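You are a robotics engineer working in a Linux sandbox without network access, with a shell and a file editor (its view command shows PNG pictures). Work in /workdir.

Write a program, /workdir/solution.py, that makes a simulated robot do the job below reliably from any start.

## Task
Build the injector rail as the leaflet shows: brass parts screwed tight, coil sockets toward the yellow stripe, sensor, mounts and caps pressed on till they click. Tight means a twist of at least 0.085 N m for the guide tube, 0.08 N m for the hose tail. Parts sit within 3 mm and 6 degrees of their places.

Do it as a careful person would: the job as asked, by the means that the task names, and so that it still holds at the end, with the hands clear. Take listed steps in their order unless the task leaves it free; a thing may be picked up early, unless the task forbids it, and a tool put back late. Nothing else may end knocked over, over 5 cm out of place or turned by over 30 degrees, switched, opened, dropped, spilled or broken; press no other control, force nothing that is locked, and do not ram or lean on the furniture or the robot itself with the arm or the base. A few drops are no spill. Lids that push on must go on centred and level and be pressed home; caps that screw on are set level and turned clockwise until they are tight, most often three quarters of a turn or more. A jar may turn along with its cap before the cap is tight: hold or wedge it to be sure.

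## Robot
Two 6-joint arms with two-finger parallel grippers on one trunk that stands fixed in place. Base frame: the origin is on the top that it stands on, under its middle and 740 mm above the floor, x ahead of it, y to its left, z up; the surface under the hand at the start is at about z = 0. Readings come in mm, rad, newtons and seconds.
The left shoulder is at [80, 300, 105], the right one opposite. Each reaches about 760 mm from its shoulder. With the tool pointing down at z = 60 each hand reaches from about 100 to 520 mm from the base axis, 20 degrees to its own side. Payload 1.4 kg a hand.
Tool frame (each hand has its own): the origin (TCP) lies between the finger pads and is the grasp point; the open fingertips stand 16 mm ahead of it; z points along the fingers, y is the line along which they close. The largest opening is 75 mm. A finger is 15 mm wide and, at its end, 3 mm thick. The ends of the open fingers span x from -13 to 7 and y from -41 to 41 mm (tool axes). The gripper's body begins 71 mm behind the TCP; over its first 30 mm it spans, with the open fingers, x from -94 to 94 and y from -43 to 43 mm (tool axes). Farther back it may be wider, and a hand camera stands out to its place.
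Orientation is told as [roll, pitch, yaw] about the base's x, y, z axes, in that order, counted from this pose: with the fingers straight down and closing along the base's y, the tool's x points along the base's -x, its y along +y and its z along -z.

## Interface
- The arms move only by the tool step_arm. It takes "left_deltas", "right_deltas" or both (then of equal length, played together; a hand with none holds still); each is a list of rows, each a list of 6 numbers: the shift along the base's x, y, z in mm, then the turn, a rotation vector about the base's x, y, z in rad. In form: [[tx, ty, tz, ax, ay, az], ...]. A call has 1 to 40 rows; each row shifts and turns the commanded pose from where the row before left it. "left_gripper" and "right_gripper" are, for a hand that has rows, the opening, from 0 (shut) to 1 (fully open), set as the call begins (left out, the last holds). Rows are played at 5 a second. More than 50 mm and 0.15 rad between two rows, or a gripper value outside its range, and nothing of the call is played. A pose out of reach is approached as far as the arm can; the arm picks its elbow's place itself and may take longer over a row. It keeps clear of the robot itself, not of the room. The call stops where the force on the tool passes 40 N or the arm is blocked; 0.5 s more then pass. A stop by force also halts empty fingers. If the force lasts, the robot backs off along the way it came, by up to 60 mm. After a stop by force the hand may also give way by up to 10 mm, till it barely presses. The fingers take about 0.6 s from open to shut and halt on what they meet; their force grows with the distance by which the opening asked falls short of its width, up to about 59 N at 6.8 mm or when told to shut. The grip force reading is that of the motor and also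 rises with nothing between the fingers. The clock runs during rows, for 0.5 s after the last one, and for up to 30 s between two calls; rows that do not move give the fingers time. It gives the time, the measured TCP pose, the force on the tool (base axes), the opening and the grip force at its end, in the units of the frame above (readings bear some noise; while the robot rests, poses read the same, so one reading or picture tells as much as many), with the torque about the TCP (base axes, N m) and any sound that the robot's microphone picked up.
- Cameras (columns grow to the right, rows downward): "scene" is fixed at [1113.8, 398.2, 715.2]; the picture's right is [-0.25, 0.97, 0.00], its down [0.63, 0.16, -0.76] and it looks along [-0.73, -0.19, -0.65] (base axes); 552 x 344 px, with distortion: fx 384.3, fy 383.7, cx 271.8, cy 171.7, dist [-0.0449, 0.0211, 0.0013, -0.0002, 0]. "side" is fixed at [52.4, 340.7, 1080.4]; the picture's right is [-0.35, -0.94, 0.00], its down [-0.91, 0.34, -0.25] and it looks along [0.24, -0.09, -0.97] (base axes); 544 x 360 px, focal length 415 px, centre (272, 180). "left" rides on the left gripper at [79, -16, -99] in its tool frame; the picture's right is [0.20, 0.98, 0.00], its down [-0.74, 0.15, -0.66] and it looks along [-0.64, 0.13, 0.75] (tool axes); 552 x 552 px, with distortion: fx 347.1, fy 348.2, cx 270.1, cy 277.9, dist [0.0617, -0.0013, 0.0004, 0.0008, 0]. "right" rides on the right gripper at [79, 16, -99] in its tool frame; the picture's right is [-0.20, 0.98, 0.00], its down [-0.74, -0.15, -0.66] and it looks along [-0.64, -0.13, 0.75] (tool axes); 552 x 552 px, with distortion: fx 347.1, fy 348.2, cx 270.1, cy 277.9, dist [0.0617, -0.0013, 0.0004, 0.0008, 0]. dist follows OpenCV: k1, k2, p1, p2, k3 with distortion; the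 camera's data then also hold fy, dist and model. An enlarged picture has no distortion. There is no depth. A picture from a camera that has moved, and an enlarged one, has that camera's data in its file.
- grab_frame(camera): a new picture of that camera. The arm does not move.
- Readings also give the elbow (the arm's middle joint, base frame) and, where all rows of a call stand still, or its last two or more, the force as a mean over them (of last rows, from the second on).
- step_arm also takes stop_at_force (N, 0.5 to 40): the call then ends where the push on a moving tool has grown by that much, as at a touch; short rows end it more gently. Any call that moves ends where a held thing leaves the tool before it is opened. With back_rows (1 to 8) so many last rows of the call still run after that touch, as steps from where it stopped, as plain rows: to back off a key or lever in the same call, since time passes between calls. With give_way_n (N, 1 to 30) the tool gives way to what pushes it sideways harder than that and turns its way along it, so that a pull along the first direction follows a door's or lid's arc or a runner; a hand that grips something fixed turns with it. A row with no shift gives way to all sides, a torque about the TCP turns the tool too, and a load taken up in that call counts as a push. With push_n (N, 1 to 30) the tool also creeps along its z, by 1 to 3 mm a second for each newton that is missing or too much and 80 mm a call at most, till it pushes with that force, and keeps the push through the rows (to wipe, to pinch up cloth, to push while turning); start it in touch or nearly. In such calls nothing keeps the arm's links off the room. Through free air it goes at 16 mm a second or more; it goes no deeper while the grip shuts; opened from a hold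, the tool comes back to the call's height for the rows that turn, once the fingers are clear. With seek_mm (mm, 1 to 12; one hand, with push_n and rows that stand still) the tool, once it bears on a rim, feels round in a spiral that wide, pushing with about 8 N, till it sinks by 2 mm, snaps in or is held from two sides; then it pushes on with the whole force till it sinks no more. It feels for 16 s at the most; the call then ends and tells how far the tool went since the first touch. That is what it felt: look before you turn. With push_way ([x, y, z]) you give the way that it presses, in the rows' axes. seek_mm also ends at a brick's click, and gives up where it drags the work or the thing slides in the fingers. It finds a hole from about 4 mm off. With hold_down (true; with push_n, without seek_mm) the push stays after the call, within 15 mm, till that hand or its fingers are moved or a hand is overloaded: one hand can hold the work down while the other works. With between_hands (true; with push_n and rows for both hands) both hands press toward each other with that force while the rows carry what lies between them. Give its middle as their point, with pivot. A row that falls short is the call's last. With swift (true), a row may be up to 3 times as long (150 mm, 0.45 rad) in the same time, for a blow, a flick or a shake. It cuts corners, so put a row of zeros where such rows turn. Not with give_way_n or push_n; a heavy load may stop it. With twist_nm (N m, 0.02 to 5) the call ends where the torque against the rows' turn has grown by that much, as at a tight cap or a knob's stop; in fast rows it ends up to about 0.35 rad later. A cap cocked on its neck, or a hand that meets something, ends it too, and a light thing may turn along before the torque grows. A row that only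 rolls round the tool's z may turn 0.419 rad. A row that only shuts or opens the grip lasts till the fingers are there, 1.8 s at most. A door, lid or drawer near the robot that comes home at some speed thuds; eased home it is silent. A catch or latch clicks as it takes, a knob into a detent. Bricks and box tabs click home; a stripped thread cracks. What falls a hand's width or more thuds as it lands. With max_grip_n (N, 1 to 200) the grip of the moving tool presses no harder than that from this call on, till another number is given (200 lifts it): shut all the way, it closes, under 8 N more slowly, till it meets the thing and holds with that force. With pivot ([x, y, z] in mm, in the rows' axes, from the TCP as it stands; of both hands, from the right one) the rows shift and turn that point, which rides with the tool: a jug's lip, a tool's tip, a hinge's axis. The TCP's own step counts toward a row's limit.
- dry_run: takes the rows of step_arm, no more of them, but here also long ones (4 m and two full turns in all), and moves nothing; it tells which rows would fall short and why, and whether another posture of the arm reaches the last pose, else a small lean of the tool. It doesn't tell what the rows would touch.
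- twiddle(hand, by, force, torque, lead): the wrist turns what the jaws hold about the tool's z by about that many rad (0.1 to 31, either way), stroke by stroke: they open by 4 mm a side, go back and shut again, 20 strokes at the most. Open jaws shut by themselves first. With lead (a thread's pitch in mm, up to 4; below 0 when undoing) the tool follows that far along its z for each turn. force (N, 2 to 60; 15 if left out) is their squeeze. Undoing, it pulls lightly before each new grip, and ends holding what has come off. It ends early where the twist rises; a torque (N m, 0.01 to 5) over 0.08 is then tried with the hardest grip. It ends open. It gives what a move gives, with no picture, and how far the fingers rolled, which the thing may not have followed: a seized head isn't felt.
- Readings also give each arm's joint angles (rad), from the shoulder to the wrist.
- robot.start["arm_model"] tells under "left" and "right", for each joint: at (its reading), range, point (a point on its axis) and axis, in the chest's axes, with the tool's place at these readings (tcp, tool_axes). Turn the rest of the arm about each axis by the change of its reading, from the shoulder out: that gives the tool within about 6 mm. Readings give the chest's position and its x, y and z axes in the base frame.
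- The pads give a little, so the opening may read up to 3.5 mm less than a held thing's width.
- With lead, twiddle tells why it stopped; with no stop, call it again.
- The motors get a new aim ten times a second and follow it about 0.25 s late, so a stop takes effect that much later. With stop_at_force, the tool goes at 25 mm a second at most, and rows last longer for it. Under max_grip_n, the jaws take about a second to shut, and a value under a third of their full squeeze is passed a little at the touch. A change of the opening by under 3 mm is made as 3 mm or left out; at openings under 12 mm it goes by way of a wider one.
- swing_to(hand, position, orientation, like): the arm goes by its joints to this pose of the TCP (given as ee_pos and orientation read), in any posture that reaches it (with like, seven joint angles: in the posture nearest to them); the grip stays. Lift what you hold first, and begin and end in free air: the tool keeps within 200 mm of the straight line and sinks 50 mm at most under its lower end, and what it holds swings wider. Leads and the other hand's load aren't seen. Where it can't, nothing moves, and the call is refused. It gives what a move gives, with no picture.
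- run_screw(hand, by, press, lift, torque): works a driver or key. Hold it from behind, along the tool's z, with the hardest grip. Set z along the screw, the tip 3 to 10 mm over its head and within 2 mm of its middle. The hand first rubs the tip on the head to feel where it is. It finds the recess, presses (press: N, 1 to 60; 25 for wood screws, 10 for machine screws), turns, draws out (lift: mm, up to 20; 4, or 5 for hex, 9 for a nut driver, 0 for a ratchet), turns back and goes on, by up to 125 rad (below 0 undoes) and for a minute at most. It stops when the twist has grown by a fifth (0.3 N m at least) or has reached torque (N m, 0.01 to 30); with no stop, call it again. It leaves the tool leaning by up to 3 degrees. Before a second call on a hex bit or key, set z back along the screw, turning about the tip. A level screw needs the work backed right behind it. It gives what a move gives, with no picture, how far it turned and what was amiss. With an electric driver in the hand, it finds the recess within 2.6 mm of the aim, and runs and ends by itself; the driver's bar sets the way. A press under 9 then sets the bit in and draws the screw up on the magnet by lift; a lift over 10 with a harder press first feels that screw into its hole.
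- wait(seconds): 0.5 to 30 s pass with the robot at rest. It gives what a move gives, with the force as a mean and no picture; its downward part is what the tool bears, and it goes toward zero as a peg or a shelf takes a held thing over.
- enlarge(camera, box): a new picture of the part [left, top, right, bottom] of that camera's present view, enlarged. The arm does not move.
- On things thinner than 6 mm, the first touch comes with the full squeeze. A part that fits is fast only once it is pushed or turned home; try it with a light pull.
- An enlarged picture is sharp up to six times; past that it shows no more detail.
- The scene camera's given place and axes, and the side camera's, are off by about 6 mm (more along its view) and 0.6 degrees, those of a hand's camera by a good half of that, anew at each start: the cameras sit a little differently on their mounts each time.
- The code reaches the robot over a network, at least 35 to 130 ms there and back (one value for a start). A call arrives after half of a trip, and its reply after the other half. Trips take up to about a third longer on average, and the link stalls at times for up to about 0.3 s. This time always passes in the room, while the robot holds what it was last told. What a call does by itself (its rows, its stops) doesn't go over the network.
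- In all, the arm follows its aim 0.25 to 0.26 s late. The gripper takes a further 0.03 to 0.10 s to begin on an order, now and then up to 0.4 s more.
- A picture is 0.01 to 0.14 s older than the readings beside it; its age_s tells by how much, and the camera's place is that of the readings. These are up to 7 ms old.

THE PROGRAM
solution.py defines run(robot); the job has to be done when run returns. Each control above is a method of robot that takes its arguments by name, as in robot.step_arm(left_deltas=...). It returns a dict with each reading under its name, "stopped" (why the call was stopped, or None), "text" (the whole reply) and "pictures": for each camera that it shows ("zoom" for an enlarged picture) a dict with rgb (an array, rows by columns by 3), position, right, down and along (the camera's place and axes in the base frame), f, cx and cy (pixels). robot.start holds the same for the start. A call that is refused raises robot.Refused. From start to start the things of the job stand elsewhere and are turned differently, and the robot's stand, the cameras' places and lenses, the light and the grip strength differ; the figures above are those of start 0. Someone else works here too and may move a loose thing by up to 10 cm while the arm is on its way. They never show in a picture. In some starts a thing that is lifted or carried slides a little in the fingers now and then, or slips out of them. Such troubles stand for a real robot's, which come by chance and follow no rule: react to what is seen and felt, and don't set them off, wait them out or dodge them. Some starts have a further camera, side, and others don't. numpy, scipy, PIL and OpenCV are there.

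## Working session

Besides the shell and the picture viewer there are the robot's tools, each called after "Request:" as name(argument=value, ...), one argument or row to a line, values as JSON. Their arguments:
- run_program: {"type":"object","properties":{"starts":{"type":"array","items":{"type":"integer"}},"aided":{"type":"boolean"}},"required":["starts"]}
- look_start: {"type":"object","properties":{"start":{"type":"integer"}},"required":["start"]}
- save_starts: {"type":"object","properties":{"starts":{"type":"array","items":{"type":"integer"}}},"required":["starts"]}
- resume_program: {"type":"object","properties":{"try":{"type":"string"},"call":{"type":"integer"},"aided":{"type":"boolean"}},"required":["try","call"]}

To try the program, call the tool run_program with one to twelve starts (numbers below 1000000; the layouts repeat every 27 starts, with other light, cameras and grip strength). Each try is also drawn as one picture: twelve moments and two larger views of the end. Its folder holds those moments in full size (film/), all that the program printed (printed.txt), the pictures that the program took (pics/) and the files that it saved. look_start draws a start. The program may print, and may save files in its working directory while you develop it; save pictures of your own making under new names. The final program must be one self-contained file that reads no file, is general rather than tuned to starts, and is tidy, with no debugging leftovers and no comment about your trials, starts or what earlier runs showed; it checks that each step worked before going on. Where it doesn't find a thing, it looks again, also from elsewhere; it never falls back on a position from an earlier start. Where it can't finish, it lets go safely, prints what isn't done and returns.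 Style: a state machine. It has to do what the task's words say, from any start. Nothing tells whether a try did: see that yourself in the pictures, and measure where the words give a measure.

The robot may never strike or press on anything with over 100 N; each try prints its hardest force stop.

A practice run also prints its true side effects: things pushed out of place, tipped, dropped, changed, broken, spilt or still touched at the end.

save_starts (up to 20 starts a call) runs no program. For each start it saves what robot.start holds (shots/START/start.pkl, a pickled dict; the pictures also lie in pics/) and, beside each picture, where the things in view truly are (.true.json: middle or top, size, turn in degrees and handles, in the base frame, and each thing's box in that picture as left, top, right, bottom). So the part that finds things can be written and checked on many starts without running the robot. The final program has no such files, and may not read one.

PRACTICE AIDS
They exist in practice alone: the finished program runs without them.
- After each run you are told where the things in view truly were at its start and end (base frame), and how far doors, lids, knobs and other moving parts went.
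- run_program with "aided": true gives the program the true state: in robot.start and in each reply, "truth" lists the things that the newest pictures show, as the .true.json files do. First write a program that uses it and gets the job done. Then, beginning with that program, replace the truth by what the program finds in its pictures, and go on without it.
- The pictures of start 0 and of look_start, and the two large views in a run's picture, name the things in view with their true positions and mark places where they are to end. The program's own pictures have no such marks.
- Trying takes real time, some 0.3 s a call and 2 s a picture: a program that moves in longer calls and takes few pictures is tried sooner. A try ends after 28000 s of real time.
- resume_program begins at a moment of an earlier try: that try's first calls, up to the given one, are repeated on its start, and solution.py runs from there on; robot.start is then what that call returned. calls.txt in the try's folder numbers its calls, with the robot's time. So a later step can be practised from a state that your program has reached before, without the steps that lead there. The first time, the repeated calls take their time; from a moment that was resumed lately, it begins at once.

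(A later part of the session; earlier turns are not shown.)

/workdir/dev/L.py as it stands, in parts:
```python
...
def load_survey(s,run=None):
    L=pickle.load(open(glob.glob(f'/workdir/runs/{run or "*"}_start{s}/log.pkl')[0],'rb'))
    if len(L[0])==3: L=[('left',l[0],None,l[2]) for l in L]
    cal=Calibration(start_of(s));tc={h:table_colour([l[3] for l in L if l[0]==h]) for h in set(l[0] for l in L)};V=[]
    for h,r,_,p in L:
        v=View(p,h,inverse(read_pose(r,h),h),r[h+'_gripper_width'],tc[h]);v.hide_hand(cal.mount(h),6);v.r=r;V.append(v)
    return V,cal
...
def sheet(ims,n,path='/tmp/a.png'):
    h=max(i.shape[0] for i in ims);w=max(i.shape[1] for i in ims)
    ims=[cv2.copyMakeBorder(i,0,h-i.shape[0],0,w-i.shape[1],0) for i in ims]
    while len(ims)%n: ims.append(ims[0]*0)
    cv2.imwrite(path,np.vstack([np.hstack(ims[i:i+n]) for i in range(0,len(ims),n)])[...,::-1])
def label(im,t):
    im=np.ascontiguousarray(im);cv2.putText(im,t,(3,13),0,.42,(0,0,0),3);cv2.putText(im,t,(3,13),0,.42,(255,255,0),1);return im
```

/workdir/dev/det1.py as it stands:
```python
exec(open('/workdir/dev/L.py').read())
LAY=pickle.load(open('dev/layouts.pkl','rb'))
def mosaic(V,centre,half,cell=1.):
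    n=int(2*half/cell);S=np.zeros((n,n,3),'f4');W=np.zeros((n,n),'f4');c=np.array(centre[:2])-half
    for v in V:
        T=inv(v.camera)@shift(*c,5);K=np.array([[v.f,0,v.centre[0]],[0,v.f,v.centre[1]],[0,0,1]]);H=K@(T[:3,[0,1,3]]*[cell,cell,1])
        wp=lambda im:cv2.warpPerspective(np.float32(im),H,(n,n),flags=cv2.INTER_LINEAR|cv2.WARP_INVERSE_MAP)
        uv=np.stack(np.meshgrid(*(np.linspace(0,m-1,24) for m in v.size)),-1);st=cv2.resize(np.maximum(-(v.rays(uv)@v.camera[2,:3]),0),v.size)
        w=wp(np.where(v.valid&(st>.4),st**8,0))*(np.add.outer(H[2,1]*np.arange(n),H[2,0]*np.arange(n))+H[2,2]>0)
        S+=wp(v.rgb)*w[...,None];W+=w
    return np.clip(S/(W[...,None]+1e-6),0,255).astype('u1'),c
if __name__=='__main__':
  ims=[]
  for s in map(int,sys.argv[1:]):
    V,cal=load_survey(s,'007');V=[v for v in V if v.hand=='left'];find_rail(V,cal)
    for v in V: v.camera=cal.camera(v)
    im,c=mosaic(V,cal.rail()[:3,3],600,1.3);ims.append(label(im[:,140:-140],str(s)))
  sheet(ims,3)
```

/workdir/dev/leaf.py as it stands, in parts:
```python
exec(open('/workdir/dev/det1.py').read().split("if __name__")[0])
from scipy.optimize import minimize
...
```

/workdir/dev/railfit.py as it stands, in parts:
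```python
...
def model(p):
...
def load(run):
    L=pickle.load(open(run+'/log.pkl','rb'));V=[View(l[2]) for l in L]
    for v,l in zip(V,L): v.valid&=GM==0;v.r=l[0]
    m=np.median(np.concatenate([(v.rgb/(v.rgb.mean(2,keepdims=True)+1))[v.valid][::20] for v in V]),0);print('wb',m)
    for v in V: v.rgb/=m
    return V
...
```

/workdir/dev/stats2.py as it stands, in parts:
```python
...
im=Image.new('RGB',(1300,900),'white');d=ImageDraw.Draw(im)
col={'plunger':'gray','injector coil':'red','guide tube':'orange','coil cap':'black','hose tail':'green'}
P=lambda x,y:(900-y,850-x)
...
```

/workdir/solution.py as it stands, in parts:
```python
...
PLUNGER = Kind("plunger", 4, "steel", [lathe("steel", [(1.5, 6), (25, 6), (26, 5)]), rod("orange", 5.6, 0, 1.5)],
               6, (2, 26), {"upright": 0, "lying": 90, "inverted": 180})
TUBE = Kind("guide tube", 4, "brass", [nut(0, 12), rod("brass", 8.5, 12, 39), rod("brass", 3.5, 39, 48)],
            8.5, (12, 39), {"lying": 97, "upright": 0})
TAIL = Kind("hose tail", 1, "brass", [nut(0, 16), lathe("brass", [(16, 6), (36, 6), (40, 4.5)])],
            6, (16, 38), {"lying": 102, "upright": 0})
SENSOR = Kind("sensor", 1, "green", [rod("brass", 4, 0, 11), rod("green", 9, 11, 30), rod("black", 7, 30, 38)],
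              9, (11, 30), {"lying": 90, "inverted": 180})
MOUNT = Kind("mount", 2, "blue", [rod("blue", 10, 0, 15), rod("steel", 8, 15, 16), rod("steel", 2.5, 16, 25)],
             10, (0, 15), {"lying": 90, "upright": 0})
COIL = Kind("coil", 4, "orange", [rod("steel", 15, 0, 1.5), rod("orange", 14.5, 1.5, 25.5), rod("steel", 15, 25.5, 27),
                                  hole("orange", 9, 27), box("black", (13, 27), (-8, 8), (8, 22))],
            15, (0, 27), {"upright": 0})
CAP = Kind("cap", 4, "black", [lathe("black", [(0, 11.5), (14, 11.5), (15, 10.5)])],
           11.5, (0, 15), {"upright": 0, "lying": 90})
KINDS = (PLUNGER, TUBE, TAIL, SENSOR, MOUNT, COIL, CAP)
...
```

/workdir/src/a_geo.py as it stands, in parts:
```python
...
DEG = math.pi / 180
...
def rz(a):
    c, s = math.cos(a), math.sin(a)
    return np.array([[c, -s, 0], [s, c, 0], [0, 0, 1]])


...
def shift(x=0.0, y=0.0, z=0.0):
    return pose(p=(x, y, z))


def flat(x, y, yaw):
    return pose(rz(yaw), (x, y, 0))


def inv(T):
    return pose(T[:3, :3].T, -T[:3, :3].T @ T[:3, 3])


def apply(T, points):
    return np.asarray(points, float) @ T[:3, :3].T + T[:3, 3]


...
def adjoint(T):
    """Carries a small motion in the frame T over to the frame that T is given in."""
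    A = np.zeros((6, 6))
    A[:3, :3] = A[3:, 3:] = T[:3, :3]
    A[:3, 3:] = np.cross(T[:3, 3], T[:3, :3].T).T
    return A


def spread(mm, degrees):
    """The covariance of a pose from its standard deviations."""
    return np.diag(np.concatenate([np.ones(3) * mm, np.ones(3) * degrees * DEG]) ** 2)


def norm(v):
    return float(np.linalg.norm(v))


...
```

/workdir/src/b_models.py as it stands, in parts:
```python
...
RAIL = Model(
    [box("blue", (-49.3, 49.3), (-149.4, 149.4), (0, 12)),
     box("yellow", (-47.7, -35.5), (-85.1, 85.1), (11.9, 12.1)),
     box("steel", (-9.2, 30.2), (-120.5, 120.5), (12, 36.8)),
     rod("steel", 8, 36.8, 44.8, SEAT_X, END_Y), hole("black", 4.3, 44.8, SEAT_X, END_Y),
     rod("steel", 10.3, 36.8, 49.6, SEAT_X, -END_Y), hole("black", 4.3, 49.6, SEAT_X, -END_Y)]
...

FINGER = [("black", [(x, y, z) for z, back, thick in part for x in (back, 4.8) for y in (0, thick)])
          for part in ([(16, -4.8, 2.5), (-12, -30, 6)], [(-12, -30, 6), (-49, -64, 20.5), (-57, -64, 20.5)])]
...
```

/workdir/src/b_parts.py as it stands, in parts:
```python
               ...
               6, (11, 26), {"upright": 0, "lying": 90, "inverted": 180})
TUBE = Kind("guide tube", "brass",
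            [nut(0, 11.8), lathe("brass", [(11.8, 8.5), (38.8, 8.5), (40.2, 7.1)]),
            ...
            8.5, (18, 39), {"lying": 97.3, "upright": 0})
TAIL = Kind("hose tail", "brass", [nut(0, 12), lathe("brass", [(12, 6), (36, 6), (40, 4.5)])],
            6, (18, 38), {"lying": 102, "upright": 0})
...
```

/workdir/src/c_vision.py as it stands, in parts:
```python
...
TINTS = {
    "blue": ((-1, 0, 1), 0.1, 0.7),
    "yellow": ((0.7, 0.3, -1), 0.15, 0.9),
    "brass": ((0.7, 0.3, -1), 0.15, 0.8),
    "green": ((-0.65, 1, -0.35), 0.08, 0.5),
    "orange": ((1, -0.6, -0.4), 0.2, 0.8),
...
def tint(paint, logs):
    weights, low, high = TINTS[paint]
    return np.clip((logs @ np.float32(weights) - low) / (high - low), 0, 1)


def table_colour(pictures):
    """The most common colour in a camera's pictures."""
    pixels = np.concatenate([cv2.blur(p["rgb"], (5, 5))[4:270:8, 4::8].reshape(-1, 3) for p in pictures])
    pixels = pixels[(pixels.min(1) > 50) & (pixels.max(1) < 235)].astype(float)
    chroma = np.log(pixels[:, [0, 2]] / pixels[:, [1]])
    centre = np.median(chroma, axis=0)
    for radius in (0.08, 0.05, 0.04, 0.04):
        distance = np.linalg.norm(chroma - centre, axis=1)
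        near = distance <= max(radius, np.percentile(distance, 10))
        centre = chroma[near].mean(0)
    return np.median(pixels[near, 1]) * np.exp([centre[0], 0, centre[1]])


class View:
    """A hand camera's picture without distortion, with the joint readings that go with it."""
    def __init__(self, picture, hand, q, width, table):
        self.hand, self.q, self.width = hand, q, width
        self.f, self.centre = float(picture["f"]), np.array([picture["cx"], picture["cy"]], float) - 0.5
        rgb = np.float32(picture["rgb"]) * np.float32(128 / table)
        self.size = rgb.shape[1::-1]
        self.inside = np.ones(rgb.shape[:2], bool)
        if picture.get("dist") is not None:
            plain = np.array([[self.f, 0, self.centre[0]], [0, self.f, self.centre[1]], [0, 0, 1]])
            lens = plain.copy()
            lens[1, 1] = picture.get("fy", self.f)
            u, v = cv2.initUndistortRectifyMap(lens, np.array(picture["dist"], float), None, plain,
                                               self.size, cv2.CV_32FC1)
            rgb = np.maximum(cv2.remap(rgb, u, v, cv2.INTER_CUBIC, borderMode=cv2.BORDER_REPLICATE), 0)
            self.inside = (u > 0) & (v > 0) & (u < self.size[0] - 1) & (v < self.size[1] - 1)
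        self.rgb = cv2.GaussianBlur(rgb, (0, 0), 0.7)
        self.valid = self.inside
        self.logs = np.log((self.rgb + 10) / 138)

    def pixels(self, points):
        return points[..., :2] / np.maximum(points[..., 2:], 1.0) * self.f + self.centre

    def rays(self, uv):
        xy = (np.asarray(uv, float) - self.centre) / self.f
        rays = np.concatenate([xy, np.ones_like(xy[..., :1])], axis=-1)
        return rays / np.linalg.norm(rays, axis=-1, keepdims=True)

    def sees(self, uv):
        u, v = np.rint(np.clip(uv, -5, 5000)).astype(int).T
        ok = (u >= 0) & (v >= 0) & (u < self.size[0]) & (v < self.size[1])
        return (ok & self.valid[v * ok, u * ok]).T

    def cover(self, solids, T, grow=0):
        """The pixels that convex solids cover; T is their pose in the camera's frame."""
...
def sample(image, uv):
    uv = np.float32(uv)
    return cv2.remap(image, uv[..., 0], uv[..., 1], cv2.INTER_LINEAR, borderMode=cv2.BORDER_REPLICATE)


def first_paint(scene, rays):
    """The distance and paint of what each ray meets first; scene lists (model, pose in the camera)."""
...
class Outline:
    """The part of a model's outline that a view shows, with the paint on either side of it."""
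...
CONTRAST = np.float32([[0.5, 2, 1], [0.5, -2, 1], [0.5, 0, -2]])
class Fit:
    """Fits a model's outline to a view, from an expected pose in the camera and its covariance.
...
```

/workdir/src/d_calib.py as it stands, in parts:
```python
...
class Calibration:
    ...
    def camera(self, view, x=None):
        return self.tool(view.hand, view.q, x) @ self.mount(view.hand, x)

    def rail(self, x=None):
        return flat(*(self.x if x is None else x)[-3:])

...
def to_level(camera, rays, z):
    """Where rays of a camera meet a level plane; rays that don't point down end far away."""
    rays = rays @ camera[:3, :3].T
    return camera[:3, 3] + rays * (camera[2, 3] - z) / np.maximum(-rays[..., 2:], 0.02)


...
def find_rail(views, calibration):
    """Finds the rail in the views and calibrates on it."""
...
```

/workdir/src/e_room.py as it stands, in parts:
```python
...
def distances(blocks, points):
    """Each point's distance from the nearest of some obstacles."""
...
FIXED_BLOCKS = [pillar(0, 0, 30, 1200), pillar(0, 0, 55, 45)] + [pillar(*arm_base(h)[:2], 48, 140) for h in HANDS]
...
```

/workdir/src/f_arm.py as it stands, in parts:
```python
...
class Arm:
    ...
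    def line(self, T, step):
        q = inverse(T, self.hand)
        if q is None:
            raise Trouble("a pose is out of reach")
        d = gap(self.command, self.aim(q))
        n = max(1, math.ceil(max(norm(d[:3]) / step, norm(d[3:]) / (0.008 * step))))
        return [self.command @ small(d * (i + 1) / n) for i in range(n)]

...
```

```bash
cd /workdir && rm src/d_match.py && cat > src/d_find.py <<'E'
# ------------------------------------------------------------- finding parts

class Plan:
    """A map of the bench in the rail's frame, drawn from views: where each paint shows, and small sharp shapes."""

    PAINTS = ("brass", "blue", "green", "orange", "black")
    CELL, HALF = 2.0, 540.0

    def __init__(self, views, rail):
        self.rail, cell = rail, self.CELL
        size = (round(2 * self.HALF / cell),) * 2
        sums, self.seen = np.zeros((len(self.PAINTS) + 2, *size), np.float32), np.zeros(size, np.float32)
        for view in views:
            to_camera = inv(view.camera) @ rail @ shift(-self.HALF, -self.HALF, 11)
            lens = np.array([[view.f, 0, view.centre[0]], [0, view.f, view.centre[1]], [0, 0, 1]])
            H = lens @ (to_camera[:3, [0, 1, 3]] * [cell, cell, 1])

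            def laid_flat(image):
                return cv2.warpPerspective(np.float32(image), H, size, flags=cv2.INTER_LINEAR | cv2.WARP_INVERSE_MAP,
                                           borderMode=cv2.BORDER_REPLICATE)
            uv = np.stack(np.meshgrid(*(np.linspace(0, n - 1, 24) for n in view.size)), -1)
            steep = cv2.resize(np.maximum(-(view.rays(uv) @ view.camera[2, :3]), 0), view.size)
            ahead = np.add.outer(H[2, 1] * np.arange(size[1]), H[2, 0] * np.arange(size[0])) + H[2, 2] > 0
            weight = np.pad(np.where(view.open & (steep > 0.4), steep ** 4, 0)[1:-1, 1:-1], 1)
            weight = laid_flat(weight) * ahead
            blur = max(0.4, 0.4 * cell * view.f / view.camera[2, 3])
            logs = laid_flat(cv2.GaussianBlur(view.logs, (0, 0), blur))
            paper = np.clip(logs @ np.float32([3.3, -2.7, 0.4]), -0.3, 0.8)
            logs -= cv2.resize(cv2.medianBlur(np.uint8(np.clip(logs[::4, ::4].mean(2) * 80 + 160, 0, 255)), 13)
                               / 80 - 2, size)[..., None].astype(np.float32)
            dx, dy = (cv2.Sobel(logs @ CONTRAST, -1, *d) / 8 for d in ((1, 0), (0, 1)))
            inner = cv2.erode(np.uint8(weight > 0), np.ones((5, 5)))
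            xx, xy, yy = (cv2.GaussianBlur(p.sum(2) * inner, (0, 0), 5 / cell) for p in (dx * dx, dx * dy, dy * dy))
            sharp = np.sqrt(np.maximum((xx + yy) / 2 - np.hypot((xx - yy) / 2, xy), 0))
            sums += np.array([tint(paint, logs) for paint in self.PAINTS] + [sharp, paper]) * weight
            self.seen += weight
        self.maps = dict(zip((*self.PAINTS, "steel", "paper"), sums / (self.seen + 0.01)))

    def read(self, image, points):
        """A map's values at points of the rail's frame."""
        return sample(np.float32(image), (np.asarray(points)[..., :2] + self.HALF) / self.CELL)

    def peaks(self, paint, floor):
        """Places where a paint is thickest, best first."""
        image = self.maps[paint]
        if paint != "steel":
            image = cv2.GaussianBlur(image, (0, 0), (8 if paint in ("brass", "orange") else 5) / self.CELL)
        top = cv2.dilate(image, np.ones((2 * round(11 / self.CELL) + 1,) * 2))
        rows, columns = np.nonzero((image >= top) & (image > floor))
        return [apply(self.rail, (columns[i] * self.CELL - self.HALF, rows[i] * self.CELL - self.HALF, 0))
                for i in np.argsort(-image[rows, columns])]

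    def leaflet(self):
        """The place of the middle of the leaflet's lower edge; its x points away from the reader."""
        along = np.linspace(-200, 200, 21)
        pairs = [((d, y), (-d, y)) for y in along for d in (8, 18)]
        pairs += [((d, s * 200), (d, s * 240)) for s in (1, -1) for d in range(10, 50, 6)]
        centres = np.array(list(itertools.product(range(120, 380, 4), range(-160, 161, 8))), float)
        best = (-np.inf, None)
        for yaw in np.arange(-30, 31, 2) * DEG:
            values = self.read(self.maps["paper"], centres[:, None] + np.reshape(pairs, (-1, 2)) @ rz(yaw)[:2, :2].T)
            score = np.minimum(values[:, ::2] - values[:, 1::2], 0.4).mean(1)
            if score.max() > best[0]:
                best = (score.max(), self.rail @ flat(*centres[score.argmax()], yaw) @ shift(-2))
        return best[1] if best[0] > 0.1 else None


class Part:
    """A loose part. place: a frame on the table under its middle; score: how well the pictures matched."""

    def __init__(self, kind, stance, place, score=1.0):
        self.kind, self.stance, self.place, self.score = kind, stance, place, score
        self.pose = place @ kind.stances[stance]
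        self.centre = apply(self.pose, (0, 0, kind.length / 2))


def edge_field(logs):
    """Edges as vectors of twice their angle, so that it doesn't matter which side is the brighter."""
    dx, dy = (cv2.Sobel(logs @ CONTRAST, -1, *d) / 8 for d in ((1, 0), (0, 1)))
    a, b = (dx * dx - dy * dy).sum(2), 2 * (dx * dy).sum(2)
    size = np.hypot(a, b) + 1e-9
    return [c * np.minimum(np.sqrt(size) / 0.07, 1) / size for c in (a, b)]


class Patch:
    """The piece of a view around a point of the table, at one pixel a millimetre."""

    HALF = 36

    def __init__(self, view, point, reach):
        self.view, self.xy, self.reach = view, np.array(point[:2], float), round(reach)
        self.to_camera = inv(view.camera)
        place = apply(self.to_camera, (*self.xy, 10))
        self.uv, self.scale = view.pixels(place), view.f / max(place[2], 20)
        steps = np.arange(-self.HALF - self.reach, self.HALF + self.reach + 1) * self.scale
        uv = self.uv + np.stack(np.meshgrid(steps, steps), -1)
        shown = np.float32(view.sees(uv, view.open))
        logs = sample(cv2.blur(view.logs, (round(self.scale) | 1,) * 2), uv)
        if shown.any():
            logs -= np.median(logs.mean(2)[shown > 0])
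        self.tints = {paint: tint(paint, logs) * shown for paint in TINTS}
        self.edges = [e * shown for e in edge_field(logs)]

    def spots(self, T, points):
        return (self.view.pixels(apply(T, points)) - self.uv) / self.scale + self.HALF

    def colour_score(self, model, T):
        labels = np.full((2 * self.HALF + 1,) * 2, 255, np.uint8)
        for k in np.argsort(-np.linalg.norm(apply(T, model.centres), axis=1)):
            cv2.fillConvexPoly(labels, cv2.convexHull(np.int32(self.spots(T, model.corners[k]) * 8)), int(k), shift=3)
        around = cv2.dilate(np.uint8(labels < 255), np.ones((9, 9))) * (labels == 255)
        score, area = 0.0, 0.0
        for paint in TINTS.keys() & set(model.paints):
            own = np.float32(np.isin(labels, np.flatnonzero(model.paints == paint)))
            pattern = own - around * min(1.0, 2 * own.sum() / (around.sum() + 1))
            score = score + cv2.matchTemplate(self.tints[paint], np.float32(pattern), cv2.TM_CCORR)
            area += own.sum()
        return score / (area + 1)

    def edge_score(self, model, T):
        outline = Outline(self.view, model, T)
        u, v = np.clip(np.rint(self.spots(T, outline.points)), 0, 2 * self.HALF).astype(int).T
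        x, y = outline.normals.T
        score = 0.0
        for field, part in zip(self.edges, (x * x - y * y, 2 * x * y)):
            pattern = np.zeros((2 * self.HALF + 1,) * 2, np.float32)
            np.add.at(pattern, (v, u), part * outline.weight)
            score = score + cv2.matchTemplate(field, pattern, cv2.TM_CCORR)
        return score / (outline.weight.sum() + 3)

    def match(self, kind, stance, yaws=None):
        """The part of that kind and stance that matches best near the point."""
        if yaws is None:
            yaws = np.arange(0, 360, 15) * DEG if stance == "lying" or kind is COIL else [0.0]
        best = (-1.0, flat(*self.xy, 0))
        for yaw in yaws:
            T = self.to_camera @ flat(*self.xy, yaw) @ kind.stances[stance]
            score = self.colour_score(kind.model, T)
            if kind is PLUNGER:
                score = 0.3 * score + 0.8 * self.edge_score(kind.model, T)
            _, top, _, at = cv2.minMaxLoc(score)
            if top > best[0]:
                ray = self.view.rays(self.uv + (np.array(at) - self.reach) * self.scale)
                best = (top, flat(*to_level(self.view.camera, ray, 10)[:2], yaw))
        return Part(kind, stance, best[1], best[0])


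def views_of(views, point):
    """The views that show the table around a point, the clearest first."""
    ring = [(point[0] + x, point[1] + y, z) for x, y, z in ((14, 0, 5), (-14, 0, 5), (0, 14, 5), (0, -14, 5), (0, 0, 25))]
    ranked = []
    for view in views:
        place = apply(inv(view.camera), ring)
        shown = (view.sees(view.pixels(place), view.open) & (place[:, 2] > 30)).mean()
        steep = view.camera[2, 3] / norm(place[0])
        if shown > 0.5 and steep > 0.4:
            ranked.append((shown ** 2 * min(steep, 0.8) / norm(place[0]), view))
    return [view for _, view in sorted(ranked, key=lambda pair: -pair[0])]


def identify(views, point, paint):
    """The part that best explains a spot of some paint."""
    patches = [Patch(view, point, 12) for view in views_of(views, point)[:3]]
    found = []
    for kind in KINDS:
        for stance in kind.stances if kind.paint == paint and patches else ():
            first = patches[0].match(kind, stance)
            yaws = heading(first.place) + np.array([-8, 0, 8] if stance == "lying" else [0]) * DEG
            scores = [first.score]
            for patch in patches[1:]:
                other = patch.match(kind, stance, yaws)
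                scores.append(other.score - max(0.0, norm(other.centre - first.centre) - 5) / 40)
            first.score = np.mean(scores) - (0.0 if stance == next(iter(kind.stances)) else 0.07)
            found.append(first)
    return max(found, key=lambda part: part.score, default=None)


E
python - <<'E'
s=open('src/c_vision.py').read()
s=s.replace('''    def sees(self, uv):
''','''    def sees(self, uv, mask=None):
''').replace("return (ok & self.valid[v * ok, u * ok]).T","return (ok & (self.valid if mask is None else mask)[v * ok, u * ok]).T")
s=s.replace("        self.valid = self.inside\n","        self.valid = self.open = self.inside\n")
open('src/c_vision.py','w').write(s)
s=open('src/a_geo.py').read()
s=s.replace('''def inv(T):''','''def heading(T):
    return math.atan2(T[1, 0], T[0, 0])


def inv(T):''')
open('src/a_geo.py','w').write(s)
E
cat > dev/det2.py <<'E'
exec(open('/workdir/dev/det1.py').read().split("if __name__")[0])
NAME={'plunger':PLUNGER,'injector coil':COIL,'guide tube':TUBE,'coil cap':CAP,'hose tail':TAIL}
ims=[]
for s in map(int,sys.argv[1:]):
    V,cal=load_survey(s,'007');V=[v for v in V if v.hand=='left'][:7];find_rail(V,cal);R=cal.rail()
    for v in V: v.camera=cal.camera(v);v.open=v.valid&~v.cover(RAIL.corners,inv(v.camera)@R,2)
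    t0=time.time();plan=Plan(V,R);L=plan.leaflet();t1=time.time()
    C=[]
    for paint,fl in (('brass',.15),('blue',.15),('green',.15),('orange',.1),('black',.25),('steel',.012)):
        for p in plan.peaks(paint,fl):
            r=apply(inv(R),p);l=apply(inv(L),p)
            if abs(r[1])>500 or (l[0]>-5 and abs(l[1])<215+.5*l[0]): continue
            if paint=='steel' and any(norm(c.centre[:2]-p[:2])<24 for c in C if c.score>.3 and c.kind is not PLUNGER): continue
            c=identify(V,p,paint)
            if c: C.append(c)
    print(s,'t %.1f %.1f'%(t1-t0,time.time()-t1),len(C))
    for k in KINDS: print('  ',k.name,*['%d%s'%(c.score*100,c.stance[0]) for c in sorted(C,key=lambda c:-c.score) if c.kind is k][:9])
    im,c0=mosaic(V,R[:3,3],600,1.3);P=lambda p:tuple(np.int32((np.array(p[:2])-c0)/1.3))
    cv2.line(im,P(apply(L,(0,-210,0))),P(apply(L,(0,210,0))),(255,0,0),1)
    for c in C:
        if c.score<.25: continue
        cv2.putText(im,'%s%d'%(c.kind.name[:2],c.score*100),P(c.centre+[14,-8,0]),0,.4,(255,255,0) if c.kind is PLUNGER else (0,0,255),1)
        cv2.line(im,P(c.centre),P(apply(c.place,(28 if c.stance=='lying' or c.kind is COIL else 1,0,0))),(255,0,0),1)
    ims.append(label(im[60:-60,140:-140],str(s)))
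sheet(ims,3)
E
python dev/det2.py 0 2 4 5 6 9
```

```text
0 t 0.5 11.1 127
   plunger 54u 53u 49u 48u 47u 43u 38u 34u 33u
   guide tube 76l 72l 69l 66l 27u 11l
   hose tail 50l 31u 20u
   sensor 67l
   mount 80l
   coil 41u 40u 31u 29u 25u 25u 15u 10u -1u
   cap 55u 47u 45u 44u 44u 43u 42u 41u 41u
2 t 0.5 7.7 105
   plunger 58u 55u 53u 52u 50u 50u 49u 42u 28l
   guide tube 72l 70l 67l 65l
   hose tail 67l 59l 58l 14u 11l
   sensor 69l
   mount 89l 86l
   coil 63u 60u 34u 24u 17u 17u 16u 14u -8u
   cap 55u 53u 51u 50u 46u 45u 39u 37u 36u
4 t 0.6 9.7 116
   plunger 58u 57u 54u 54u 53u 48u 43u 40u 38u
   guide tube 59l 53l
   hose tail 71l 60l 58l 38u 32l 27u
   sensor 66l
   mount 84l 80l
   coil 43u 40u 33u 27u 27u 19u 15u 14u
   cap 49u 48u 47u 43u 40u 39u 34u 33u 31u
5 t 0.5 5.6 78
   plunger 62u 56u 55u 47u 45u 40u 40u 40u 39u
   guide tube
   hose tail 52l 46l 44l
   sensor 69l 16l 4i 3i
   mount 84l 35l 33l 32l 32l 31l 30l 30l 30l
   coil 9u 7u 0u
   cap 50u 47u 46u 33u 31u 30u 30u 30u 29u
6 t 0.5 5.4 73
   plunger 57u 52u 46u 46u 44u 42u 41u 41u 39u
   guide tube 67l
   hose tail 62l 54l 50l 49l 48l 12u
   sensor 3l 1l
   mount 40l 40l 37l 34l 34l 28l 19l 15l
   coil 29u 10u 7u 6u 4u
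   cap 44u 41u 35u 33l 27u 24l 19u 19u 18u
9 t 0.6 9.2 114
   plunger 58u 58u 55u 54u 54u 48i 38u 36u 34l
   guide tube 73l 67l
   hose tail 76l 76l 65l 57l 34u 26l 18u
   sensor 56l
   mount 88l 83l
   coil 60u 45u 38u 29u 29u 22u 21u 21u 21u
   cap 54u 50u 48u 43u 41l 37l 34u 31u 31l
```

View /tmp/a.png

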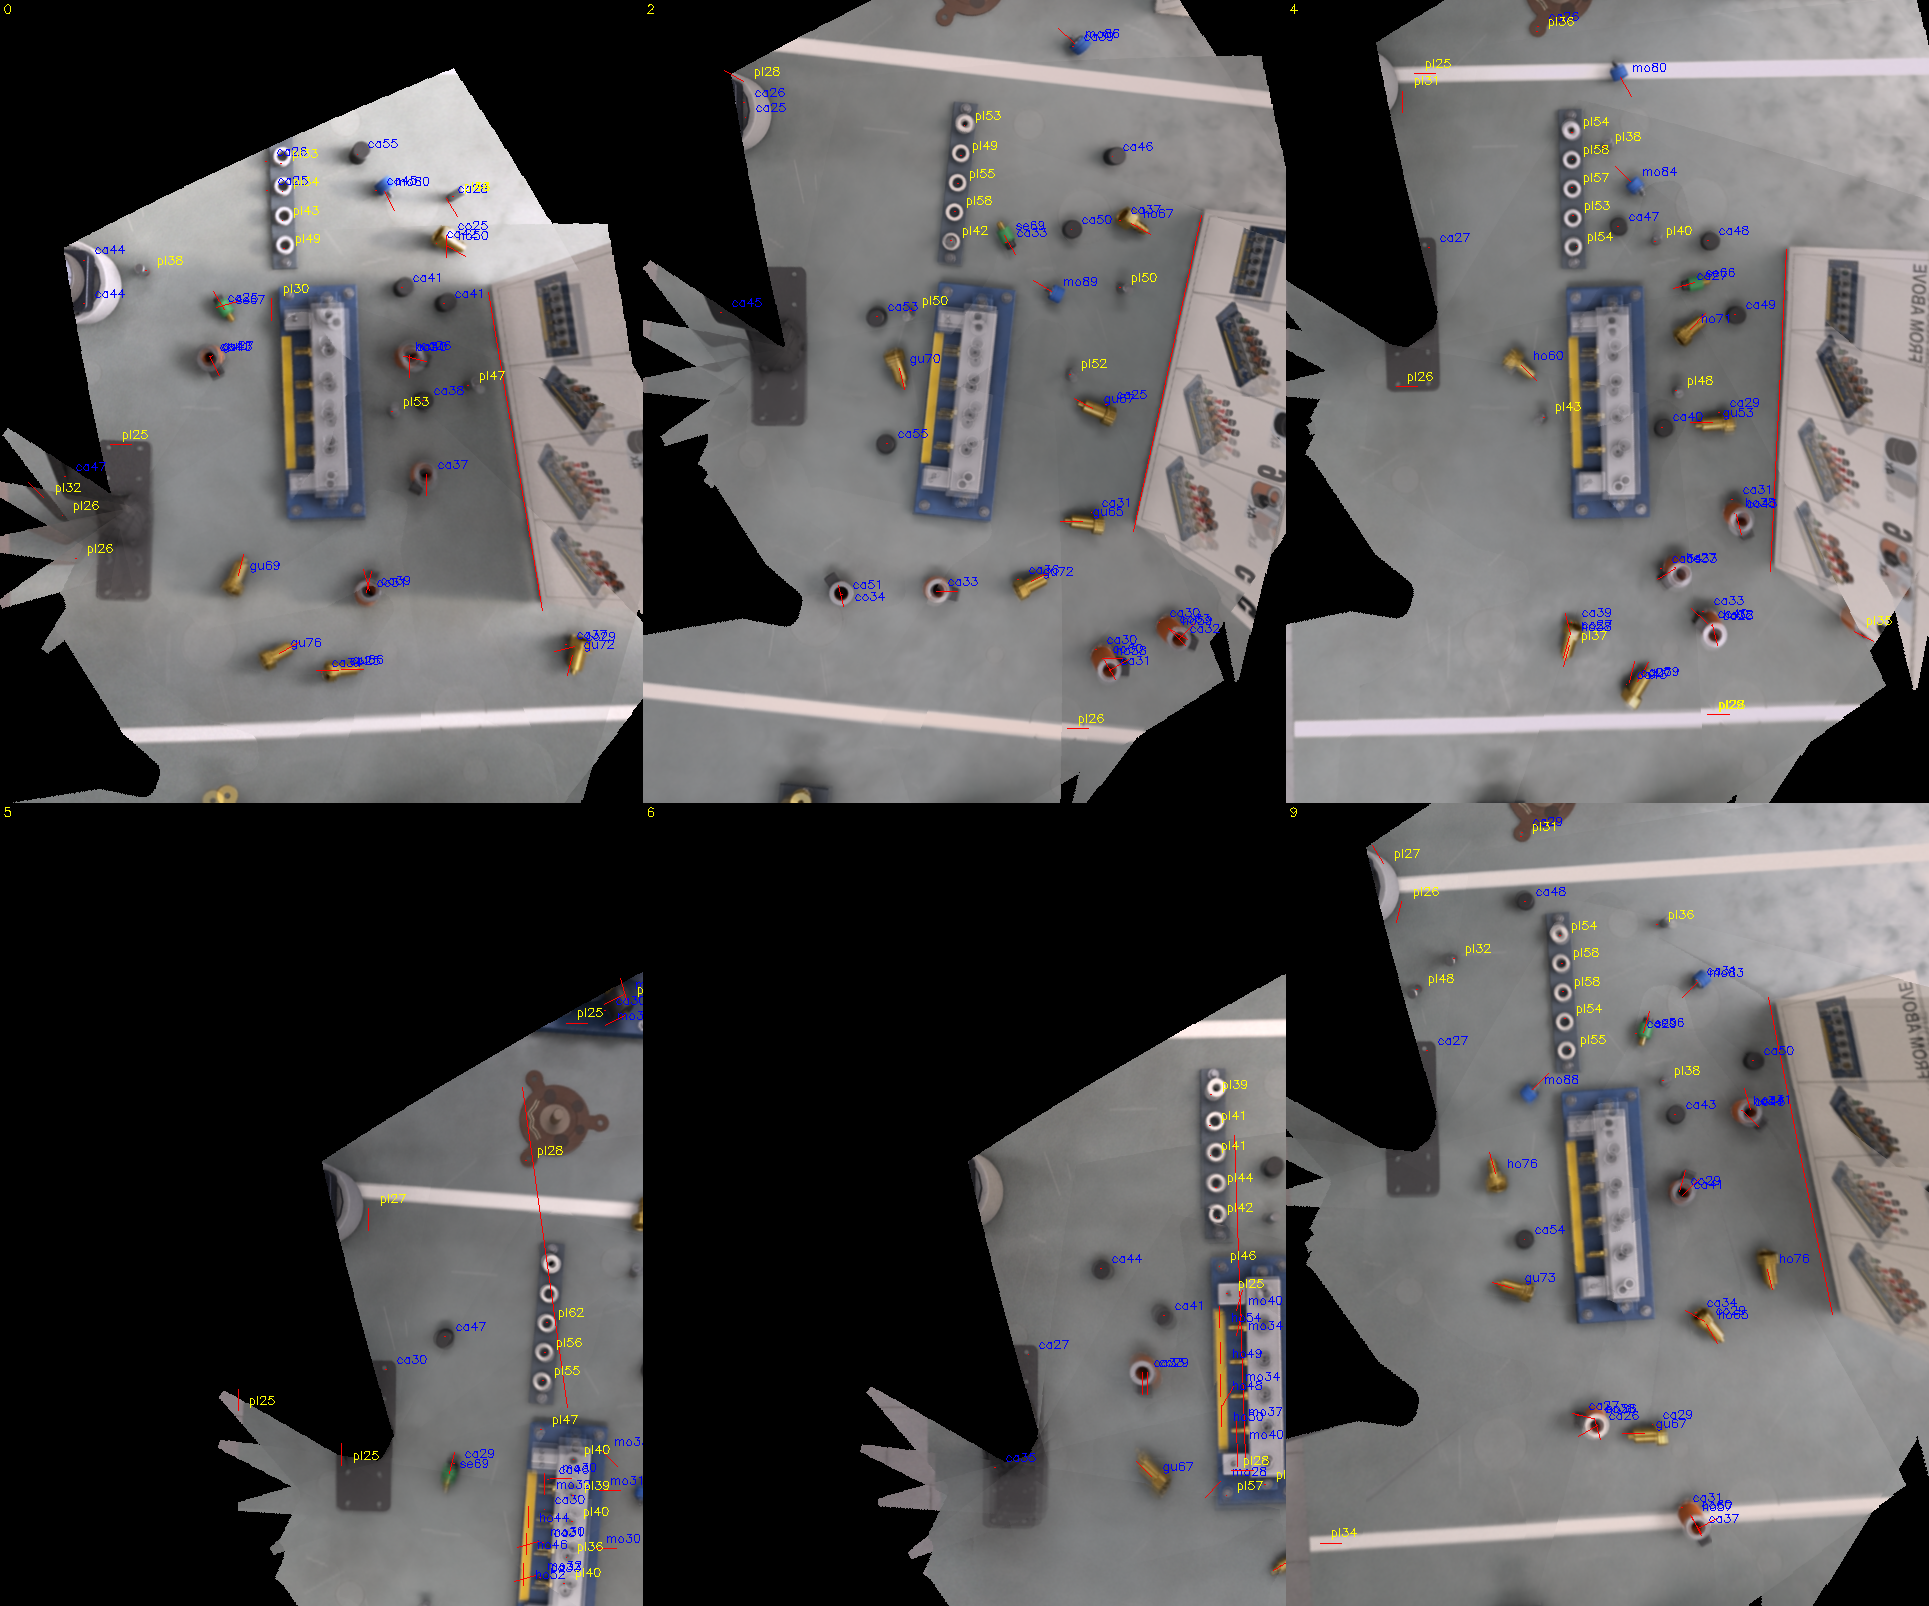

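```bash
cd /workdir && cat > /tmp/h.py <<'E'
exec(open('/workdir/dev/L.py').read())
import collections
def mk(d):
    v=View.__new__(View);v.__dict__.update(d);return v
VZ=[mk(d) for d in pickle.load(open('/tmp/vz.pkl','rb'))]
K=dict(t=(TUBE,'lying'),c=(COIL,'upright'),s=(SENSOR,'lying'),m=(MOUNT,'lying'),p=(PLUNGER,'upright'))
D=collections.defaultdict(list)
for v in VZ:
    if v.tag[2] not in K: continue
    v.open=v.valid;kind,st=K[v.tag[2]];p=Patch(v,to_level(v.camera,v.rays([276,276]),10),14).match(kind,st)
    A=adjoint(inv(kind.stances[st]));f=Fit(v,kind.model,inv(v.camera)@p.pose,A@spread(np.array([3,3,1.5]),np.array([1,1,10]))@A.T,20)
    if f.support<.55: continue
    uv=np.stack(np.meshgrid(np.arange(0,552,5),np.arange(0,552,5)),-1).reshape(-1,2);_,pa=first_paint([(kind.model,f.pose)],v.rays(uv))
    lg=v.logs[uv[:,1],uv[:,0]];lg=lg-np.median(lg.mean(1))
    for q in set(pa): D[(v.tag[2] if q!='table' else '',str(q))].append(lg[pa==q])
for k,l in sorted(D.items()):
    l=np.concatenate(l);a=(l[:,0]-l[:,1])*.866;b=(l[:,0]+l[:,1])/2-l[:,2];q=[10,50,90]
    a=l[:,0]-(l[:,1]+l[:,2])/2;b=(l[:,1]-l[:,2])*.866
    print(k,'hue',np.percentile(np.degrees(np.arctan2(b,a)),q).round(),'sat',np.percentile(np.hypot(a,b),q),'lum',np.percentile(l.mean(1),q))
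E
python /tmp/h.py
```

```text
('', 'table') hue [-148.   -5.   95.] sat [0.   0.01 0.04] lum [-0.28  0.02  0.15]
('c', 'black') hue [-68. -39.  23.] sat [0.02 0.04 0.06] lum [-1.2  -0.62 -0.36]
('c', 'orange') hue [13. 29. 32.] sat [0.48 1.1  1.39] lum [-1.9  -0.71 -0.36]
('c', 'steel') hue [-95. -71. -15.] sat [0.03 0.04 0.06] lum [-0.19  0.07  0.49]
('m', 'blue') hue [-146. -145. -142.] sat [0.63 0.82 0.91] lum [-0.89 -0.25 -0.09]
('m', 'steel') hue [-159. -126.  -62.] sat [0.03 0.05 0.07] lum [-1.42 -0.56 -0.1 ]
('p', 'red') hue [2. 5. 6.] sat [0.33 0.71 0.83] lum [-1.53 -1.12 -0.78]
('p', 'shine') hue [-91. -84. -72.] sat [0.03 0.04 0.05] lum [-0.35  0.09  0.64]
('p', 'steel') hue [-169. -151.  138.] sat [0.01 0.03 0.06] lum [-0.53 -0.36 -0.14]
('s', 'black') hue [-89. -42.  22.] sat [0.02 0.04 0.05] lum [-1.32 -0.78 -0.49]
('s', 'brass') hue [45. 47. 58.] sat [0.59 0.84 0.94] lum [-0.77 -0.43  0.15]
('s', 'green') hue [133. 138. 140.] sat [0.4  0.57 0.66] lum [-0.89 -0.36 -0.08]
('t', 'brass') hue [42. 46. 48.] sat [0.44 0.84 0.99] lum [-0.95 -0.37  0.2 ]
```

```bash
cd /workdir && python - <<'E'
s=open('src/c_vision.py').read()
s=s.replace('''def table_colour(''','''HUES = {"red": (-15, 14), "orange": (12, 37), "brass": (37, 75), "green": (110, 165), "blue": (-165, -120)}


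def shades(logs):
    """For each paint, how surely each pixel shows it and no other."""
    a, b = logs @ np.float32([1, -0.5, -0.5]), logs @ np.float32([0, 0.866, -0.866])
    hue, strength = np.arctan2(b, a) / np.float32(DEG), np.clip((np.hypot(a, b) - 0.1) / 0.25, 0, 1)
    result = {paint: strength * np.clip(np.minimum(hue - low, high - hue) / 6 + 0.5, 0, 1)
              for paint, (low, high) in HUES.items()}
    result["black"] = np.clip(1 - 2 * strength, 0, 1) * np.clip((-logs.mean(-1) - 0.15) / 0.55, 0, 1)
    return result


def table_colour(''')
open('src/c_vision.py','w').write(s)
s=open('src/d_find.py').read()
s=s.replace('''            sums += np.array([tint(paint, logs) for paint in self.PAINTS] + [sharp, paper]) * weight
''','''            sums += np.array([*map(shades(logs).get, self.PAINTS), sharp, paper]) * weight
''')
s=s.replace('''        self.tints = {paint: tint(paint, logs) * shown for paint in TINTS}
''','''        self.shades = {paint: shade * shown for paint, shade in shades(logs).items()}
''').replace("TINTS.keys() & set(model.paints)","self.shades.keys() & set(model.paints)").replace("self.tints[paint]","self.shades[paint]")
a=s.index("        best = (-1.0, flat(*self.xy, 0))");b=s.index("def views_of")
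s=s[:a]+'''        poses = [self.to_camera @ flat(*self.xy, yaw) @ kind.stances[stance] for yaw in yaws]
        colours = [self.colour_score(kind.model, T) for T in poses]
        top = max(colour.max() for colour in colours)
        weights, best = (0.25, 0.85) if kind is PLUNGER else (0.6, 0.45), (-1.0, flat(*self.xy, 0))
        for yaw, T, colour in zip(yaws, poses, colours):
            if kind is PLUNGER or colour.max() > max(0.1, top - 0.15):
                _, score, _, at = cv2.minMaxLoc(weights[0] * colour + weights[1] * self.edge_score(kind.model, T))
                if score > best[0]:
                    ray = self.view.rays(self.uv + (np.array(at) - self.reach) * self.scale)
                    best = (score, flat(*to_level(self.view.camera, ray, 10)[:2], yaw))
        return Part(kind, stance, best[1], best[0])


'''+s[b:]
a=s.index("    def leaflet(self)");b=s.index("class Part:")
s=s[:a]+'''    def best_place(self, image, points, judge, xs, ys, yaws):
        """The place of a pattern of points on a map that a judge of the values there likes best."""
        centres, best = np.array(list(itertools.product(xs, ys)), float), (-np.inf, None)
        for yaw in np.array(yaws) * DEG:
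            score = judge(self.read(image, centres[:, None] + np.array(points) @ rz(yaw)[:2, :2].T))
            if score.max() > best[0]:
                best = (score.max(), self.rail @ flat(*centres[score.argmax()], yaw))
        return best

    def leaflet(self):
        """The place of the middle of the leaflet's lower edge; its x points away from the reader."""
        pairs = [((d, y), (-d, y)) for y in range(-200, 201, 20) for d in (8, 18)]
        pairs += [((d, s * 200), (d, s * 240)) for s in (1, -1) for d in range(10, 50, 6)]
        score, place = self.best_place(self.maps["paper"], np.reshape(pairs, (-1, 2)),
                                       lambda v: np.minimum(v[:, ::2] - v[:, 1::2], 0.4).mean(1),
                                       range(120, 380, 4), range(-160, 161, 8), range(-30, 31, 2))
        return place if score > 0.1 else None

    def holder(self):
        """The place of the strip with the five rings."""
        score, place = self.best_place(self.maps["steel"], [(0, y) for y in RING_YS], lambda v: np.sqrt(v).mean(1),
                                       range(-130, 60, 2), range(-360, -230, 2), range(-15, 16, 1))
        return place if score > 0.17 else None


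'''+s[b:]
s=s.replace("(0.0 if stance == next(iter(kind.stances)) else 0.07)","(0.0 if stance == next(iter(kind.stances)) else 0.1)")
open('src/d_find.py','w').write(s)
s=open('src/b_models.py').read()
s=s.replace('''FINGER = [(''','''RING_YS = (-77.0, -38.5, 0.0, 38.5, 77.0)

FINGER = [(''',1)
open('src/b_models.py','w').write(s)
s=open('dev/det2.py').read()
s=s.replace("[:7];find",";n=len(V)//2;V=V[:0]+V[::2] if 0 else V;find").replace("t1=time.time()\n","H=plan.holder();t1=time.time()\n")
s=s.replace("            if paint=='steel' and any","            h=apply(inv(H),p)\n            if (abs(h[0])<20 and abs(h[1])<108) or distances(FIXED_BLOCKS,p[None]+[0,0,10])[0]<10: continue\n            if paint in('steel','black') and any")
s=s.replace("c.kind is not PLUNGER): continue","c.kind.paint!=paint): continue").replace("if c.score>.3 and","if c.score>.4 and")
s=s.replace("len(C))\n","len(C),len(V),(inv(R)@H)[:2,3],round(heading(inv(R)@H)/DEG))\n")
s=s.replace("    for k in KINDS: print('  ',k.name,*['%d%s'%(c.score*100,c.stance[0]) for c in sorted(C,key=lambda c:-c.score) if c.kind is k][:9])",
"    print(*[k.name[:4]+' '+' '.join(['%d%s'%(c.score*100,c.stance[0]) for c in sorted(C,key=lambda c:-c.score) if c.kind is k and c.score>.15][:7])+' |' for k in KINDS])")
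open('dev/det2.py','w').write(s)
E
export OMP_NUM_THREADS=1 OPENBLAS_NUM_THREADS=1; python dev/det2.py 0 1 2 3 4 5 > /tmp/o1 & python dev/det2.py 6 7 8 9 10 11 > /tmp/o2; wait; cat /tmp/o1 /tmp/o2
```

```text
0 t 1.3 13.4 106 19 [ -42. -278.] 0
plun 52u 51u 48u 44u 34u 31u 30l | guid 85l 84l 84l 81l | hose 63l 17l | sens 78l | moun 81l 77l 44l | coil 74u 66u 65u | cap 79u 76u 74u 71u 47u 35u 34u |
1 t 1.1 14.9 117 19 [ -40. -280.] 0
plun 53u 53u 51u 51u 36l 35l 30u | guid 89l 86l 84l 80l | hose 81l 19l | sens 74l | moun 84l 81l 18l | coil 70u 68u 66u 53u | cap 79u 76u 71u 71u 32u 32u 30u |
2 t 1.2 8.7 71 19 [ -40. -280.] 0
plun 53u 52u 51u 34u 28u 24u 24u | guid 90l 88l 86l 86l | hose 87l 16l | sens 78l | moun 84l 84l 26l | coil 80u 79u 63u 59u | cap 90u 86u 83u 79u 47u 37u 29u |
3 t 1.5 11.3 99 19 [ -36. -244.] 2
plun 52u 49u 46u 44u 44u 33u 29l | guid 91l 89l 86l 85l | hose 82l 22l | sens 61l | moun 87l 78l | coil 70u 68u 67u 53u 38u 35u 33u | cap 84u 83u 70u 68u 33u 30u 24u |
4 t 1.2 11.3 91 19 [ -40. -280.] 0
plun 53u 51u 47u 44u 36u 33l 30l | guid 88l 86l 86l 81l | hose 82l 16u | sens 78l | moun 87l 85l 18l 16l | coil 75u 59u 56u | cap 84u 77u 74u 70u 32u 28u 28u |
5 t 1.2 10.5 89 19 [ -40. -282.] 0
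plun 59u 52u 50u 48u 44u 36u 31u | guid 87l 87l 84l 83l | hose 85l | sens 82l | moun 82l 82l 37l 24l 19l 18l 16l | coil 73u 69u 56u 48u | cap 87u 83u 81u 79u 32u 27u 25u |
6 t 1.2 11.2 94 19 [ -40. -280.] 0
plun 61u 61u 48u 48u 40l 33u 30u | guid 90l 88l 87l 87l | hose 84l 24l | sens 76l | moun 86l 83l | coil 79u 73u 70u 59u | cap 86u 85u 81u 77u 39u 34u 28l |
7 t 1.1 8.9 77 19 [ -42. -280.] 0
plun 61u 60u 59u 49u 33l 31u 30u | guid 89l 87l 81l 81l | hose 83l 26l | sens 65l | moun 85l 80l | coil 68u 57u 54u 46u | cap 87u 85u 83u 77u 49u 41u 35u |
8 t 1.1 12.6 101 19 [ -40. -280.] 0
plun 57u 40u 38u 36u 36l 33u 32u | guid 88l 86l 86l 81l | hose 81l | sens 47l | moun 84l 76l 21l | coil 69u 68u 68u 63u | cap 69u 68u 59u 54u 44u 40u 34u |
9 t 1.2 10.3 82 19 [ -40. -280.] 0
plun 56u 41u 40u 40u 34u 33u 30l | guid 92l 86l 85l 85l | hose 84l 26l | sens 70l | moun 84l 82l 21l 19l | coil 81u 73u 64u 58u | cap 88u 84u 78u 68u 36u 29u 29u |
10 t 1.1 10.8 86 19 [ -38. -280.] 0
plun 60u 57u 57u 49u 38l 30l 28u | guid 90l 87l 84l 83l | hose 85l 26l | sens 79l | moun 83l 82l 19l 16l | coil 70u 69u 63u 51u | cap 80u 78u 76u 76u 27l 27u 26u |
11 t 1.1 9.8 84 19 [ -40. -282.] 0
plun 57u 53u 50u 48u 46u 33u 31l | guid 91l 87l 87l 87l | hose 85l 25l | sens 79l | moun 86l 76l 25l | coil 73u 64u 63u 61u | cap 86u 83u 80u 78u 54u 51u 47u |
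```

```bash
cd /workdir && export OMP_NUM_THREADS=1; sed -i 's/range(-130, 60, 2), range(-360, -230, 2), range(-15, 16, 1)/range(-80, 0, 2), range(-300, -260, 2), range(-6, 7)/' src/d_find.py && sed -i 's/c.score<.25/c.score<.33/' dev/det2.py && python dev/det2.py 0 3 4 8 9 11 >/dev/null
```

```text
(no output)
```

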